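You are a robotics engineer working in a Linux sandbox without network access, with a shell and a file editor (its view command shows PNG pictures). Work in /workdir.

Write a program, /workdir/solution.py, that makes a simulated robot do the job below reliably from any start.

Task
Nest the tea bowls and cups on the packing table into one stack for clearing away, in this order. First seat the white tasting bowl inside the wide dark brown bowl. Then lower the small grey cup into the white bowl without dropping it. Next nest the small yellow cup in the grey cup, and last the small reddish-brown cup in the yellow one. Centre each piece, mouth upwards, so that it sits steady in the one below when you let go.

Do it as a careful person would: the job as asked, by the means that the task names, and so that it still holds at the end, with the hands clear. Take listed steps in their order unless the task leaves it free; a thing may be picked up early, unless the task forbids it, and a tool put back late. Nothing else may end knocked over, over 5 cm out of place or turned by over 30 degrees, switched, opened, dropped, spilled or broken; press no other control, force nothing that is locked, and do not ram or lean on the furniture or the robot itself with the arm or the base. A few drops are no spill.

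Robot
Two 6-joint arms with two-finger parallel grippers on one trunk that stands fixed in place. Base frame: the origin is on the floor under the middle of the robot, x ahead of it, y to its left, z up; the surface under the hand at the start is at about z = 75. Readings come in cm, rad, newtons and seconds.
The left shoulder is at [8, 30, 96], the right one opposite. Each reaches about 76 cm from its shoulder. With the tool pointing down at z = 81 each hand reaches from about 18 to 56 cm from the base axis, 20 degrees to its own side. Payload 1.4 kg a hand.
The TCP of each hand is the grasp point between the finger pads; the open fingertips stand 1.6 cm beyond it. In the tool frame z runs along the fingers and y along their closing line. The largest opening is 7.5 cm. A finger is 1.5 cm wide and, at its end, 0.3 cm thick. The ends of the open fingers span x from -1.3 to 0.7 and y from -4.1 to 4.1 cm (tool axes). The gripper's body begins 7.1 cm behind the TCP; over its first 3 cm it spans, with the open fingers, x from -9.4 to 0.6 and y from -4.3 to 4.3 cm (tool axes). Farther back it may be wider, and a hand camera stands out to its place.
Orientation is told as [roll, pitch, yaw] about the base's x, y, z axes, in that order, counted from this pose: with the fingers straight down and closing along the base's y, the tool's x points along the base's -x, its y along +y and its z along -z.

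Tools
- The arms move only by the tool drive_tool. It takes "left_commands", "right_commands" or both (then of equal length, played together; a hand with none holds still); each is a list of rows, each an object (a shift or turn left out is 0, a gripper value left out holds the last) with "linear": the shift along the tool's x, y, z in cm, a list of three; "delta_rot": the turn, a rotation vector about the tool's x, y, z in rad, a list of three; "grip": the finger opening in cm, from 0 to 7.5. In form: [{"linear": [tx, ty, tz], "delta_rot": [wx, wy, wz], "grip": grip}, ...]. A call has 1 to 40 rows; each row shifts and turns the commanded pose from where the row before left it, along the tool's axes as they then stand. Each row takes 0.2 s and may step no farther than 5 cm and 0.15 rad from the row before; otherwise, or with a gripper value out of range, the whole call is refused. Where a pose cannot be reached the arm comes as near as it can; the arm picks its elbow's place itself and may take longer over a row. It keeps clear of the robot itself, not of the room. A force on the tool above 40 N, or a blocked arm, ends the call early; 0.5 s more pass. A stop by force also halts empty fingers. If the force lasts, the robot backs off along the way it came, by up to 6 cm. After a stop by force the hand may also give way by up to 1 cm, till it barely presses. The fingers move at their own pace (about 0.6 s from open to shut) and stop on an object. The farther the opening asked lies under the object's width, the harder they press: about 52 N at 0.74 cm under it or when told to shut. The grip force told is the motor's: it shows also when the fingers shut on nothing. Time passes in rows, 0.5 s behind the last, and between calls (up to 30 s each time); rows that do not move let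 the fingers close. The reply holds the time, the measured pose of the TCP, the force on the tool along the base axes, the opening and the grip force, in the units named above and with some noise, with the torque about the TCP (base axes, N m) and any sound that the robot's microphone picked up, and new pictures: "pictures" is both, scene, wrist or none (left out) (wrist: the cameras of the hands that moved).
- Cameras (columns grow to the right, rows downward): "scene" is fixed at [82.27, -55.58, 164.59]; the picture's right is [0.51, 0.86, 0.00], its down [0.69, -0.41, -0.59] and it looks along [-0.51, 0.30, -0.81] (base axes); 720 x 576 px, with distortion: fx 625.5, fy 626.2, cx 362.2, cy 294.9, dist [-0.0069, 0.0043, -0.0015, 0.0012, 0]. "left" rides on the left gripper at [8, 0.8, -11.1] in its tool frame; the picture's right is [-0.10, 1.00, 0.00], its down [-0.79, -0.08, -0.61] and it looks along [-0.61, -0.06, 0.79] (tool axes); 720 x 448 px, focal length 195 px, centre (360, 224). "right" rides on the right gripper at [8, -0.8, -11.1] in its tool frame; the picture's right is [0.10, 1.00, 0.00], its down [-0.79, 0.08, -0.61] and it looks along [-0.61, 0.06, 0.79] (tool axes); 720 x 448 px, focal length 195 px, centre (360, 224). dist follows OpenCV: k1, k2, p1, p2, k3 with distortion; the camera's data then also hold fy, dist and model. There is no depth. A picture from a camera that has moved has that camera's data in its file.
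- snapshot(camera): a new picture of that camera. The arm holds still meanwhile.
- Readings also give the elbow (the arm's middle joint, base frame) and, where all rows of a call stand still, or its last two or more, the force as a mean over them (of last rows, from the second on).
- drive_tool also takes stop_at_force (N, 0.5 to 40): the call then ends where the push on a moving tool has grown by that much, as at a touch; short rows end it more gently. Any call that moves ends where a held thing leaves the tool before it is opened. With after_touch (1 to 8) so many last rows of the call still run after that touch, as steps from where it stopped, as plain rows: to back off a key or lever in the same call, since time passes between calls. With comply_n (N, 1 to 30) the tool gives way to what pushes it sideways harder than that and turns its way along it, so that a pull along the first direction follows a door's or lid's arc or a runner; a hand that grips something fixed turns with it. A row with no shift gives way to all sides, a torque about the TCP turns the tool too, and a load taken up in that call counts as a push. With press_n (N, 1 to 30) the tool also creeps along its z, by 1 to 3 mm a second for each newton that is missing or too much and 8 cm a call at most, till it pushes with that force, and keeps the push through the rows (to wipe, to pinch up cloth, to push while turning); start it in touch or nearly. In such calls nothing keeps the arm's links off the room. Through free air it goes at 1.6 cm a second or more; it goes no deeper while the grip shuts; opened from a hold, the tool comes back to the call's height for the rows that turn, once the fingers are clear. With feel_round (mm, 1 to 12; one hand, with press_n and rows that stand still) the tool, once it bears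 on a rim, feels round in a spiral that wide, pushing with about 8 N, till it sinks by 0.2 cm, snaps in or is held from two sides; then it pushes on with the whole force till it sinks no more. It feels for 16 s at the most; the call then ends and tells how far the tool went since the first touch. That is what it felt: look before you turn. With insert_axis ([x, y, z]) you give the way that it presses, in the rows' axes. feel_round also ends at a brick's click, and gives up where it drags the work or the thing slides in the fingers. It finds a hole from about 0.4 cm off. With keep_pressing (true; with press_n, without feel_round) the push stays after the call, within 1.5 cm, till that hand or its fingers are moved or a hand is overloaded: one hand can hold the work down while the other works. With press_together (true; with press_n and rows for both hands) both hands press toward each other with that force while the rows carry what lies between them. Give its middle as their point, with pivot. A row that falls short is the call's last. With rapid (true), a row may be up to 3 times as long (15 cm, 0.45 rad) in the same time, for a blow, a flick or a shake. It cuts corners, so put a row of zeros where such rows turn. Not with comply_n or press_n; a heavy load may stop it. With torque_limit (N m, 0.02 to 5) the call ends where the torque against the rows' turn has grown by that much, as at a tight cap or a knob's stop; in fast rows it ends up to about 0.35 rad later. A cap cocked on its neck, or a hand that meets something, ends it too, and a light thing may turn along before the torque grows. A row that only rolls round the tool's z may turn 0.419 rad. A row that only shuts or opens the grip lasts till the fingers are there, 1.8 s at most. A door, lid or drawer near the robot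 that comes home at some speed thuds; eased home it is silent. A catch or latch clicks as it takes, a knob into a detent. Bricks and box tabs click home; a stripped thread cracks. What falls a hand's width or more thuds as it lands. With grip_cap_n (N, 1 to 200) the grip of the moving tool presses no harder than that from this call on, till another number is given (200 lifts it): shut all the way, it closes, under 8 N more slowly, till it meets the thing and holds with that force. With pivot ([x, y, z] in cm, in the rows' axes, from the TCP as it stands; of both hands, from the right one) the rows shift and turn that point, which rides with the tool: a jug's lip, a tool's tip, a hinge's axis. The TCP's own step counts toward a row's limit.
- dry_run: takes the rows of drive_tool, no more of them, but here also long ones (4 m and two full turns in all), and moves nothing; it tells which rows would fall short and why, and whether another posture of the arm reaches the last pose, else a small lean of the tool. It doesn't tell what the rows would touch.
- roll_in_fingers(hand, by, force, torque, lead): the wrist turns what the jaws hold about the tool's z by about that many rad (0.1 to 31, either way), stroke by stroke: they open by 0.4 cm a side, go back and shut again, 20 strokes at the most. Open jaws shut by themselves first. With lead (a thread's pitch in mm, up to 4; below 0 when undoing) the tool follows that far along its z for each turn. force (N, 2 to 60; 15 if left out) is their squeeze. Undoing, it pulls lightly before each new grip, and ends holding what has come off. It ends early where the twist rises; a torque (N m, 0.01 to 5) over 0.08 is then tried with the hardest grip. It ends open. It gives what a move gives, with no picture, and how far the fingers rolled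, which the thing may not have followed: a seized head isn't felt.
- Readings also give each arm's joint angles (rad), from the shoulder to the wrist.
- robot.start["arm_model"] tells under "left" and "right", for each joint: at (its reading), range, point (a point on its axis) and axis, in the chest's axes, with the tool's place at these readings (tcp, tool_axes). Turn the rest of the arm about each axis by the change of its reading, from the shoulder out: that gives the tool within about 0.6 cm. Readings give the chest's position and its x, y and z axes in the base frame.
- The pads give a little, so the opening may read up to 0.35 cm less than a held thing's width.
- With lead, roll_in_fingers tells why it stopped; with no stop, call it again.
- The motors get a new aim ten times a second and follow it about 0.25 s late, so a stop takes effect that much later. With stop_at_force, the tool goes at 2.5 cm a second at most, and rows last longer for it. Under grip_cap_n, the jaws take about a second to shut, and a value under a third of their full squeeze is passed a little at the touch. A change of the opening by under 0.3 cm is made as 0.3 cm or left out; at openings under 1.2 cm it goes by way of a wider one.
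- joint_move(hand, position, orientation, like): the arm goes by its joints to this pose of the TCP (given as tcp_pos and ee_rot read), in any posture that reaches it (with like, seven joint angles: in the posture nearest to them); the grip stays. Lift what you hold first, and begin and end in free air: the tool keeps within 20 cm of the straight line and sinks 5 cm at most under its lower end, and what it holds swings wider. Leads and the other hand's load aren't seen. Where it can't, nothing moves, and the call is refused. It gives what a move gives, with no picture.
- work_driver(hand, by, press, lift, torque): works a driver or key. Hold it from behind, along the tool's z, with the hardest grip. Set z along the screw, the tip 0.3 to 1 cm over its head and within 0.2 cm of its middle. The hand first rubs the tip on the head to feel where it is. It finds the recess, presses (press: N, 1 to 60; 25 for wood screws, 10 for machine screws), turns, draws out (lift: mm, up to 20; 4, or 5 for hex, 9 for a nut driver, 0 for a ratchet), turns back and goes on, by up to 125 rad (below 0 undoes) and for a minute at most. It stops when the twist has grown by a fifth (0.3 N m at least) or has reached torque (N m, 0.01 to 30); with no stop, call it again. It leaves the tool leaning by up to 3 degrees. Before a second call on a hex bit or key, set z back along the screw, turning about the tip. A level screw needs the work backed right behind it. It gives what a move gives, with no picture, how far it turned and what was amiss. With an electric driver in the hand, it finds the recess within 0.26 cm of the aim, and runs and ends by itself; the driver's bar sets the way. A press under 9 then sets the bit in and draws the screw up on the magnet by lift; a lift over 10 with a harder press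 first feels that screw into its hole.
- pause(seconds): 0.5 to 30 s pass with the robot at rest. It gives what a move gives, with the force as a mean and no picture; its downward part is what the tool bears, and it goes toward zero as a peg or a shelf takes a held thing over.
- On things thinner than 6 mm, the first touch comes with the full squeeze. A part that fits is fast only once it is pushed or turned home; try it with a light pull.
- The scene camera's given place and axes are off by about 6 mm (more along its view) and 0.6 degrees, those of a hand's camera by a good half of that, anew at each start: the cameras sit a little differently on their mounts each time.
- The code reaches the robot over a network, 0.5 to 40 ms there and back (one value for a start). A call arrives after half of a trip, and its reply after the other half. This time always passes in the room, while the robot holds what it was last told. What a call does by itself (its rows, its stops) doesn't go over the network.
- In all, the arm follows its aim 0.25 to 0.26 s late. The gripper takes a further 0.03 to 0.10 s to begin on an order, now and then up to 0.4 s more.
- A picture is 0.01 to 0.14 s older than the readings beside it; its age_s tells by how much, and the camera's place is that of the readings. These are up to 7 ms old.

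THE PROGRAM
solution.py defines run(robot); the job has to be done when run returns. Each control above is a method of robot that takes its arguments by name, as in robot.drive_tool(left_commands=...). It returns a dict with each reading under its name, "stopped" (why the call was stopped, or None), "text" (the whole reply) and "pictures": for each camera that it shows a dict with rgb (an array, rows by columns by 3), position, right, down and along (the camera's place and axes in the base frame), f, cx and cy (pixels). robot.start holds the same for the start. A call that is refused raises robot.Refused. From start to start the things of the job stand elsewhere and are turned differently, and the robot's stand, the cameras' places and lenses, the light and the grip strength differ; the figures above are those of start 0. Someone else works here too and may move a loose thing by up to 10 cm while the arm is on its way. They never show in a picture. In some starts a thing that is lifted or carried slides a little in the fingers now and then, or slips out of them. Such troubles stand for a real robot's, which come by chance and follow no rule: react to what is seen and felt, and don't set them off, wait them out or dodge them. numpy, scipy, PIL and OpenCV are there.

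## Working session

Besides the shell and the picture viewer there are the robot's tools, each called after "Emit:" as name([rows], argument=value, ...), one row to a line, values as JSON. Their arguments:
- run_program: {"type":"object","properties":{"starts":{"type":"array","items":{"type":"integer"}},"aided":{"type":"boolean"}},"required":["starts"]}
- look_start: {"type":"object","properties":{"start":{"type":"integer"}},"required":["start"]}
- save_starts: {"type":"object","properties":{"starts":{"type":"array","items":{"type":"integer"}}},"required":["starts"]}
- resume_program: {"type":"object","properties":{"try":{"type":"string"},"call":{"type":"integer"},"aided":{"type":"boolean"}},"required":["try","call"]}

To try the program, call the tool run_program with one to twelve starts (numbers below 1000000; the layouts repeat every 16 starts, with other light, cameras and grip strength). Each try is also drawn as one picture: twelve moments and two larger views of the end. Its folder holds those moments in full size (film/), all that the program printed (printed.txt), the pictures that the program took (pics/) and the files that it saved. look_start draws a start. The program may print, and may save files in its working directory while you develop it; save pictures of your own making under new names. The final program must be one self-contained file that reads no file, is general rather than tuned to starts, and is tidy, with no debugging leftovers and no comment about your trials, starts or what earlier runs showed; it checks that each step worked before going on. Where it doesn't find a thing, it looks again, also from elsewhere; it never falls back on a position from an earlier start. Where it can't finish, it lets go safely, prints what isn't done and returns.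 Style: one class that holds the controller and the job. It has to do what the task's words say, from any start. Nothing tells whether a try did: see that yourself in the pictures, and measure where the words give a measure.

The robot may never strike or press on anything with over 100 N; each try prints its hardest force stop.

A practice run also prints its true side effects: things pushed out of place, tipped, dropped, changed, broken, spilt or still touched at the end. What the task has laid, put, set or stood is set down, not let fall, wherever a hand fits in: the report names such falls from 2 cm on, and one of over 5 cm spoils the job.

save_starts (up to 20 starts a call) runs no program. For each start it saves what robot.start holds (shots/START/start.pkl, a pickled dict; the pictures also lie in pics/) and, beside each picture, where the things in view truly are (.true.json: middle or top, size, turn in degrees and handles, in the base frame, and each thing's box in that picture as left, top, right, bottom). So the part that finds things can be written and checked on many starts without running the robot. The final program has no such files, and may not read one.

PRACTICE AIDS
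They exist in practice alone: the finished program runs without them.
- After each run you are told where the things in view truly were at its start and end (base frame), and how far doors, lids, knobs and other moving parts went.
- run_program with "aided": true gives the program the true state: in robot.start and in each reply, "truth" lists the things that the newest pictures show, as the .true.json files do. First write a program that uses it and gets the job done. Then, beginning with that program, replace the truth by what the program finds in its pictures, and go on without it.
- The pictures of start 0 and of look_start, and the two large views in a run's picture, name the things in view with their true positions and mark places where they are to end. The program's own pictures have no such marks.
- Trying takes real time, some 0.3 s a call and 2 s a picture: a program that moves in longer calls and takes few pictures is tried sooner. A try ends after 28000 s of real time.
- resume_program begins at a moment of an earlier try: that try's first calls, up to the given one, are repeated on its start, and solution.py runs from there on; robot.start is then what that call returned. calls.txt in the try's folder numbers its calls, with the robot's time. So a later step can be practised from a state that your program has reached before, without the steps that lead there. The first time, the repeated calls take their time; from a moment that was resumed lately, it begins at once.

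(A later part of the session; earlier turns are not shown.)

Emit:
run_program(starts=[750015,1612,827909,290005])

```text
start 750015: the program ran to its end; ended at 217 s after 111 calls; force stops 0; side effects: none; picture: runs/051_start750015/film.png
truly, at the start (base frame, cm): tasting bowl middle [39.0, -15.0, 77.3], turned 90.0 degrees; slop bowl middle [41.9, -34.7, 78.1], turned 92.0 degrees; tea cup middle [58.8, -20.6, 76.7], turned 90.0 degrees; tea cup middle [42.1, -50.3, 76.7], turned 109.0 degrees; tea cup middle [56.9, -42.9, 76.7], turned 125.0 degrees; display turntable plug middle [37.0, 49.0, 85.0], turned 90.0 degrees; display turntable cord middle [40.6, 44.7, 76.6]; turntable plate middle [53.5, 37.0, 79.0], turned to -0.0 degrees (shut 0.0, open 360.0); tea cloth middle [41.9, 11.3, 75.1], its own corners [[48.0, -0.9, 75.1], [51.4, 20.6, 75.1], [36.4, 23.2, 75.1], [33.0, 1.8, 75.2]], 100% lying open; display turntable middle [54.8, 37.0, 76.7], turned 90.0 degrees; tea jar middle [56.7, -31.3, 78.3], turned 90.0 degrees; teapot lid middle [52.5, -17.0, 81.0], turned 122.0 degrees; rubber stamp middle [42.0, -65.0, 78.9], turned 90.0 degrees; teapot middle [51.9, -17.7, 77.8], turned 52.0 degrees; cork stopper middle [64.1, -33.3, 81.6], turned 90.0 degrees; worn gift box lid middle [60.7, 5.2, 82.0], turned 92.0 degrees
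truly, at the end (base frame, cm): tasting bowl middle [42.0, -34.8, 77.9], turned 57.0 degrees; slop bowl middle [41.9, -34.7, 78.1], turned 92.0 degrees; tea cup middle [42.0, -34.6, 77.8], turned 72.0 degrees; tea cup middle [42.0, -34.6, 79.7], turned 132.0 degrees; tea cup middle [42.0, -34.6, 81.6], turned 132.0 degrees; display turntable plug middle [37.0, 49.0, 85.0], turned 90.0 degrees; teapot lid middle [52.5, -17.0, 81.0], turned 122.0 degrees; tea jar middle [56.7, -31.3, 78.3], turned 90.0 degrees; teapot middle [51.9, -17.7, 77.8], turned 52.0 degrees; display turntable cord middle [40.6, 44.7, 76.6]; cork stopper middle [64.1, -33.3, 81.6], turned 90.0 degrees; turntable plate middle [53.5, 37.0, 79.0], turned to -0.0 degrees (shut 0.0, open 360.0); tea cloth middle [41.9, 11.3, 75.1], its own corners [[48.0, -0.9, 75.1], [51.4, 20.6, 75.1], [36.4, 23.2, 75.1], [33.0, 1.8, 75.2]], 100% lying open; tea caddy middle [64.1, -33.3, 78.2], turned 90.0 degrees; display turntable middle [54.8, 37.0, 76.7], turned 90.0 degrees; clay teapot lid middle [66.9, -26.3, 80.7], turned 90.0 degrees
truly, parts that move: turntable plate turns from 0 (shut) to 360 (open) degrees: -0 at the start, -0 to -0 on the way, -0 at the end; ink pad lid turns from 0 (shut) to 180 (open) degrees: 180 at the start, 180 to 180 on the way, 180 at the end; dial turns from 0 (shut) to 355 (open) degrees: 0 at the start, 0 to 0 on the way, 0 at the end
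The white bowl is 0.1 cm off centre, -0.0 cm above its seat and tilted by 1 degrees.
The grey cup is 0.1 cm off centre, -0.1 cm above its seat and tilted by 2 degrees.
The yellow cup is 0.0 cm off centre, -0.0 cm above its seat and tilted by 3 degrees.
The reddish-brown cup is 0.1 cm off centre, -0.0 cm above its seat and tilted by 2 degrees.
The stack is complete.

start 1612: the program ran to its end; ended at 213 s after 108 calls; force stops 0; side effects: none; picture: runs/051_start1612/film.png
truly, at the start (base frame, cm): tasting bowl middle [39.2, -13.9, 77.3], turned 95.0 degrees; slop bowl middle [38.6, -42.5, 78.1], turned 159.0 degrees; tea cup middle [58.8, -25.6, 76.7], turned 90.0 degrees; tea cup middle [40.1, -56.4, 76.7], turned -2.0 degrees; tea cup middle [55.9, -48.1, 76.7], turned 68.0 degrees; display turntable plug middle [37.0, 44.0, 85.0], turned 90.0 degrees; display turntable cord middle [40.6, 39.8, 76.6]; turntable plate middle [53.5, 32.0, 79.0], turned to -0.0 degrees (shut 0.0, open 360.0); display turntable middle [54.8, 32.0, 76.7], turned 90.0 degrees; teapot lid middle [52.5, -22.0, 81.0], turned 122.0 degrees; teapot middle [51.9, -22.7, 77.8], turned 52.0 degrees; tea cloth middle [41.9, 6.4, 75.1], its own corners [[48.0, -5.8, 75.1], [51.4, 15.6, 75.1], [36.4, 18.2, 75.1], [33.0, -3.2, 75.2]], 100% lying open; tea jar middle [56.7, -36.3, 78.3], turned 90.0 degrees; kettle base plug middle [37.0, 66.0, 85.0], turned 90.0 degrees; cork stopper middle [64.1, -38.3, 81.6], turned 90.0 degrees; teapot lid middle [60.2, -15.9, 81.2], turned 162.0 degrees
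truly, at the end (base frame, cm): tasting bowl middle [38.7, -42.3, 77.9], turned 57.0 degrees; slop bowl middle [38.6, -42.5, 78.1], turned 159.0 degrees; tea cup middle [38.6, -42.3, 77.8], turned 63.0 degrees; tea cup middle [38.6, -42.3, 79.8], turned 16.0 degrees; tea cup middle [38.6, -42.3, 81.8], turned 68.0 degrees; display turntable plug middle [37.0, 44.0, 85.0], turned 90.0 degrees; teapot lid middle [52.5, -22.0, 81.0], turned 122.0 degrees; display turntable cord middle [40.6, 39.8, 76.6]; teapot middle [51.9, -22.7, 77.8], turned 51.0 degrees; tea jar middle [56.7, -36.3, 78.3], turned 90.0 degrees; turntable plate middle [53.5, 32.0, 79.0], turned to -0.0 degrees (shut 0.0, open 360.0); display turntable middle [54.8, 32.0, 76.7], turned 90.0 degrees; cork stopper middle [64.1, -38.3, 81.6], turned 90.0 degrees; teapot lid middle [60.2, -15.9, 81.2], turned 162.0 degrees; teapot middle [59.2, -16.0, 77.9], turned 3.0 degrees; tea caddy middle [64.1, -38.3, 78.2], turned 90.0 degrees
truly, parts that move: turntable plate turns from 0 (shut) to 360 (open) degrees: -0 at the start, -0 to -0 on the way, -0 at the end; ink pad lid turns from 0 (shut) to 180 (open) degrees: 180 at the start, 180 to 180 on the way, 180 at the end; dial turns from 0 (shut) to 355 (open) degrees: 0 at the start, 0 to 0 on the way, 0 at the end
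The white bowl is 0.2 cm off centre, +0.1 cm above its seat and tilted by 0 degrees.
The grey cup is 0.1 cm off centre, -0.2 cm above its seat and tilted by 1 degrees.
The yellow cup is 0.1 cm off centre, +0.1 cm above its seat and tilted by 2 degrees.
The reddish-brown cup is 0.1 cm off centre, +0.2 cm above its seat and tilted by 1 degrees.
The stack is complete.

start 827909: the program ran to its end; ended at 210 s after 104 calls; force stops 0; side effects: none; picture: runs/051_start827909/film.png
truly, at the start (base frame, cm): tasting bowl middle [38.0, -17.4, 77.3], turned 177.0 degrees; slop bowl middle [40.1, -34.2, 78.1], turned -178.0 degrees; tea cup middle [58.8, -20.6, 76.7], turned 90.0 degrees; tea cup middle [40.4, -51.3, 76.7], turned -65.0 degrees; tea cup middle [52.7, -45.7, 76.7], turned -159.0 degrees; display turntable plug middle [37.0, 49.0, 85.0], turned 90.0 degrees; display turntable cord middle [40.6, 44.8, 76.6]; turntable plate middle [53.5, 37.0, 79.0], turned to -0.0 degrees (shut 0.0, open 360.0); tea cloth middle [41.9, 11.4, 75.1], its own corners [[48.0, -0.8, 75.1], [51.4, 20.6, 75.1], [36.4, 23.2, 75.1], [33.0, 1.8, 75.2]], 100% lying open; display turntable middle [54.8, 37.0, 76.7], turned 90.0 degrees; teapot lid middle [52.5, -17.0, 81.0], turned 122.0 degrees; tea jar middle [56.7, -31.3, 78.3], turned 90.0 degrees; teapot middle [51.9, -17.7, 77.8], turned 52.0 degrees; cork stopper middle [64.1, -33.3, 81.6], turned 90.0 degrees; rubber stamp middle [42.0, -65.0, 78.9], turned 90.0 degrees; worn gift box lid middle [60.7, 5.3, 82.0], turned 92.0 degrees
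truly, at the end (base frame, cm): tasting bowl middle [39.9, -34.2, 77.9], turned 152.0 degrees; slop bowl middle [40.1, -34.2, 78.1], turned -178.0 degrees; tea cup middle [39.7, -34.2, 77.8], turned 78.0 degrees; tea cup middle [39.7, -34.2, 79.7], turned -42.0 degrees; tea cup middle [39.7, -34.2, 81.7], turned -148.0 degrees; display turntable plug middle [37.0, 49.0, 85.0], turned 90.0 degrees; teapot lid middle [52.4, -17.0, 81.0], turned 121.0 degrees; display turntable cord middle [40.6, 44.8, 76.6]; tea jar middle [56.7, -31.3, 78.3], turned 90.0 degrees; teapot middle [51.8, -17.7, 77.8], turned 51.0 degrees; turntable plate middle [53.5, 37.0, 79.0], turned to -0.0 degrees (shut 0.0, open 360.0); tea cloth middle [41.9, 11.4, 75.1], its own corners [[48.0, -0.8, 75.1], [51.4, 20.6, 75.1], [36.4, 23.2, 75.1], [33.0, 1.8, 75.2]], 100% lying open; display turntable middle [54.8, 37.0, 76.7], turned 90.0 degrees; cork stopper middle [64.1, -33.3, 81.6], turned 90.0 degrees; tea caddy middle [64.1, -33.3, 78.2], turned 90.0 degrees; clay teapot lid middle [66.9, -26.2, 80.7], turned 90.0 degrees
truly, parts that move: turntable plate turns from 0 (shut) to 360 (open) degrees: -0 at the start, -0 to -0 on the way, -0 at the end; ink pad lid turns from 0 (shut) to 180 (open) degrees: 180 at the start, 180 to 180 on the way, 180 at the end; dial turns from 0 (shut) to 355 (open) degrees: 0 at the start, 0 to 0 on the way, 0 at the end
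The white bowl is 0.2 cm off centre, -0.2 cm above its seat and tilted by 1 degrees.
The grey cup is 0.2 cm off centre, -0.0 cm above its seat and tilted by 1 degrees.
The yellow cup is 0.1 cm off centre, -0.0 cm above its seat and tilted by 1 degrees.
The reddish-brown cup is 0.1 cm off centre, +0.2 cm above its seat and tilted by 2 degrees.
The stack is complete.

start 290005: the program ran to its end; ended at 215 s after 109 calls; force stops 0; side effects: none; picture: runs/051_start290005/film.png
truly, at the start (base frame, cm): tasting bowl middle [38.0, -17.4, 77.3], turned 177.0 degrees; slop bowl middle [40.1, -34.2, 78.1], turned -178.0 degrees; tea cup middle [58.8, -20.6, 76.7], turned 90.0 degrees; tea cup middle [40.4, -51.3, 76.7], turned -65.0 degrees; tea cup middle [52.7, -45.7, 76.7], turned -159.0 degrees; display turntable plug middle [37.0, 49.0, 85.0], turned 90.0 degrees; display turntable cord middle [40.6, 44.8, 76.6]; turntable plate middle [53.5, 37.0, 79.0], turned to -0.0 degrees (shut 0.0, open 360.0); tea cloth middle [41.9, 11.4, 75.1], its own corners [[48.0, -0.8, 75.1], [51.4, 20.6, 75.1], [36.4, 23.2, 75.1], [33.0, 1.8, 75.2]], 100% lying open; display turntable middle [54.8, 37.0, 76.7], turned 90.0 degrees; teapot lid middle [52.5, -17.0, 81.0], turned 122.0 degrees; teapot middle [51.9, -17.7, 77.8], turned 52.0 degrees; tea jar middle [56.7, -31.3, 78.3], turned 90.0 degrees; turntable key middle [63.0, 37.0, 77.5], slid to -0.0 (shut 0.0, open 0.2); cork stopper middle [64.1, -33.3, 81.6], turned 90.0 degrees; worn gift box lid middle [60.7, 5.3, 82.0], turned 92.0 degrees
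truly, at the end (base frame, cm): tasting bowl middle [40.0, -34.5, 77.9], turned 149.0 degrees; slop bowl middle [40.1, -34.2, 78.1], turned -178.0 degrees; tea cup middle [39.9, -34.6, 77.8], turned 73.0 degrees; tea cup middle [39.9, -34.6, 79.8], turned -43.0 degrees; tea cup middle [39.9, -34.6, 81.8], turned -147.0 degrees; display turntable plug middle [37.0, 49.0, 85.0], turned 90.0 degrees; teapot lid middle [52.5, -17.0, 81.0], turned 122.0 degrees; display turntable cord middle [40.6, 44.8, 76.6]; tea jar middle [56.7, -31.3, 78.3], turned 90.0 degrees; teapot middle [51.9, -17.7, 77.8], turned 51.0 degrees; turntable plate middle [53.5, 37.0, 79.0], turned to -0.0 degrees (shut 0.0, open 360.0); tea cloth middle [41.9, 11.4, 75.1], its own corners [[48.0, -0.8, 75.1], [51.4, 20.6, 75.1], [36.4, 23.2, 75.1], [33.0, 1.8, 75.2]], 100% lying open; display turntable middle [54.8, 37.0, 76.7], turned 90.0 degrees; cork stopper middle [64.1, -33.3, 81.6], turned 90.0 degrees; tea caddy middle [64.1, -33.3, 78.2], turned 90.0 degrees; clay teapot lid middle [66.9, -26.2, 80.7], turned 90.0 degrees
truly, parts that move: turntable plate turns from 0 (shut) to 360 (open) degrees: -0 at the start, -0 to -0 on the way, -0 at the end; turntable key slides from 0 (shut) to 2 (open) mm: -0 at the start, -0 to -0 on the way, -0 at the end; ink pad lid turns from 0 (shut) to 180 (open) degrees: 180 at the start, 180 to 180 on the way, 180 at the end
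The white bowl is 0.3 cm off centre, +0.0 cm above its seat and tilted by 1 degrees.
The grey cup is 0.2 cm off centre, -0.1 cm above its seat and tilted by 2 degrees.
The yellow cup is 0.0 cm off centre, +0.1 cm above its seat and tilted by 1 degrees.
The reddish-brown cup is 0.2 cm off centre, +0.2 cm above its seat and tilted by 1 degrees.
The stack is complete.
```

```bash
cd /workdir; for d in runs/051_*; do echo $d; grep -E 'grip|!!' $d/trace.txt | awk '{printf "%s %s %s | ", $3,$4,$5} END {print ""}'; grep -c SLIDE $d/trace.txt; done; cp dev/main.py solution.py; cmp dev/main.py solution.py
```

```text
runs/051_start1612
7.0 -> 5.3 | 3.2 -> 3.2 | 5.2 -> 3.86 | 1.6 -> 1.64 | 5.2 -> 3.67 | 1.6 -> 1.64 | 5.2 -> 3.78 | 1.6 -> 1.6 | 
0
runs/051_start290005
7.0 -> 5.3 | 3.2 -> 3.2 | 5.2 -> 4.08 | 1.6 -> 1.56 | 5.2 -> 3.64 | 1.6 -> 1.63 | 5.2 -> 3.84 | 1.6 -> 1.56 | 
0
runs/051_start750015
7.0 -> 5.38 | 3.2 -> 3.24 | 5.2 -> 3.91 | 1.6 -> 1.59 | 5.2 -> 3.66 | 1.6 -> 1.63 | 5.2 -> 3.63 | 1.6 -> 1.63 | 
0
runs/051_start827909
7.0 -> 5.27 | 3.2 -> 3.19 | 5.2 -> 3.69 | 1.6 -> 1.55 | 5.2 -> 3.78 | 1.6 -> 1.58 | 5.2 -> 3.66 | 1.6 -> 1.58 | 
0
```

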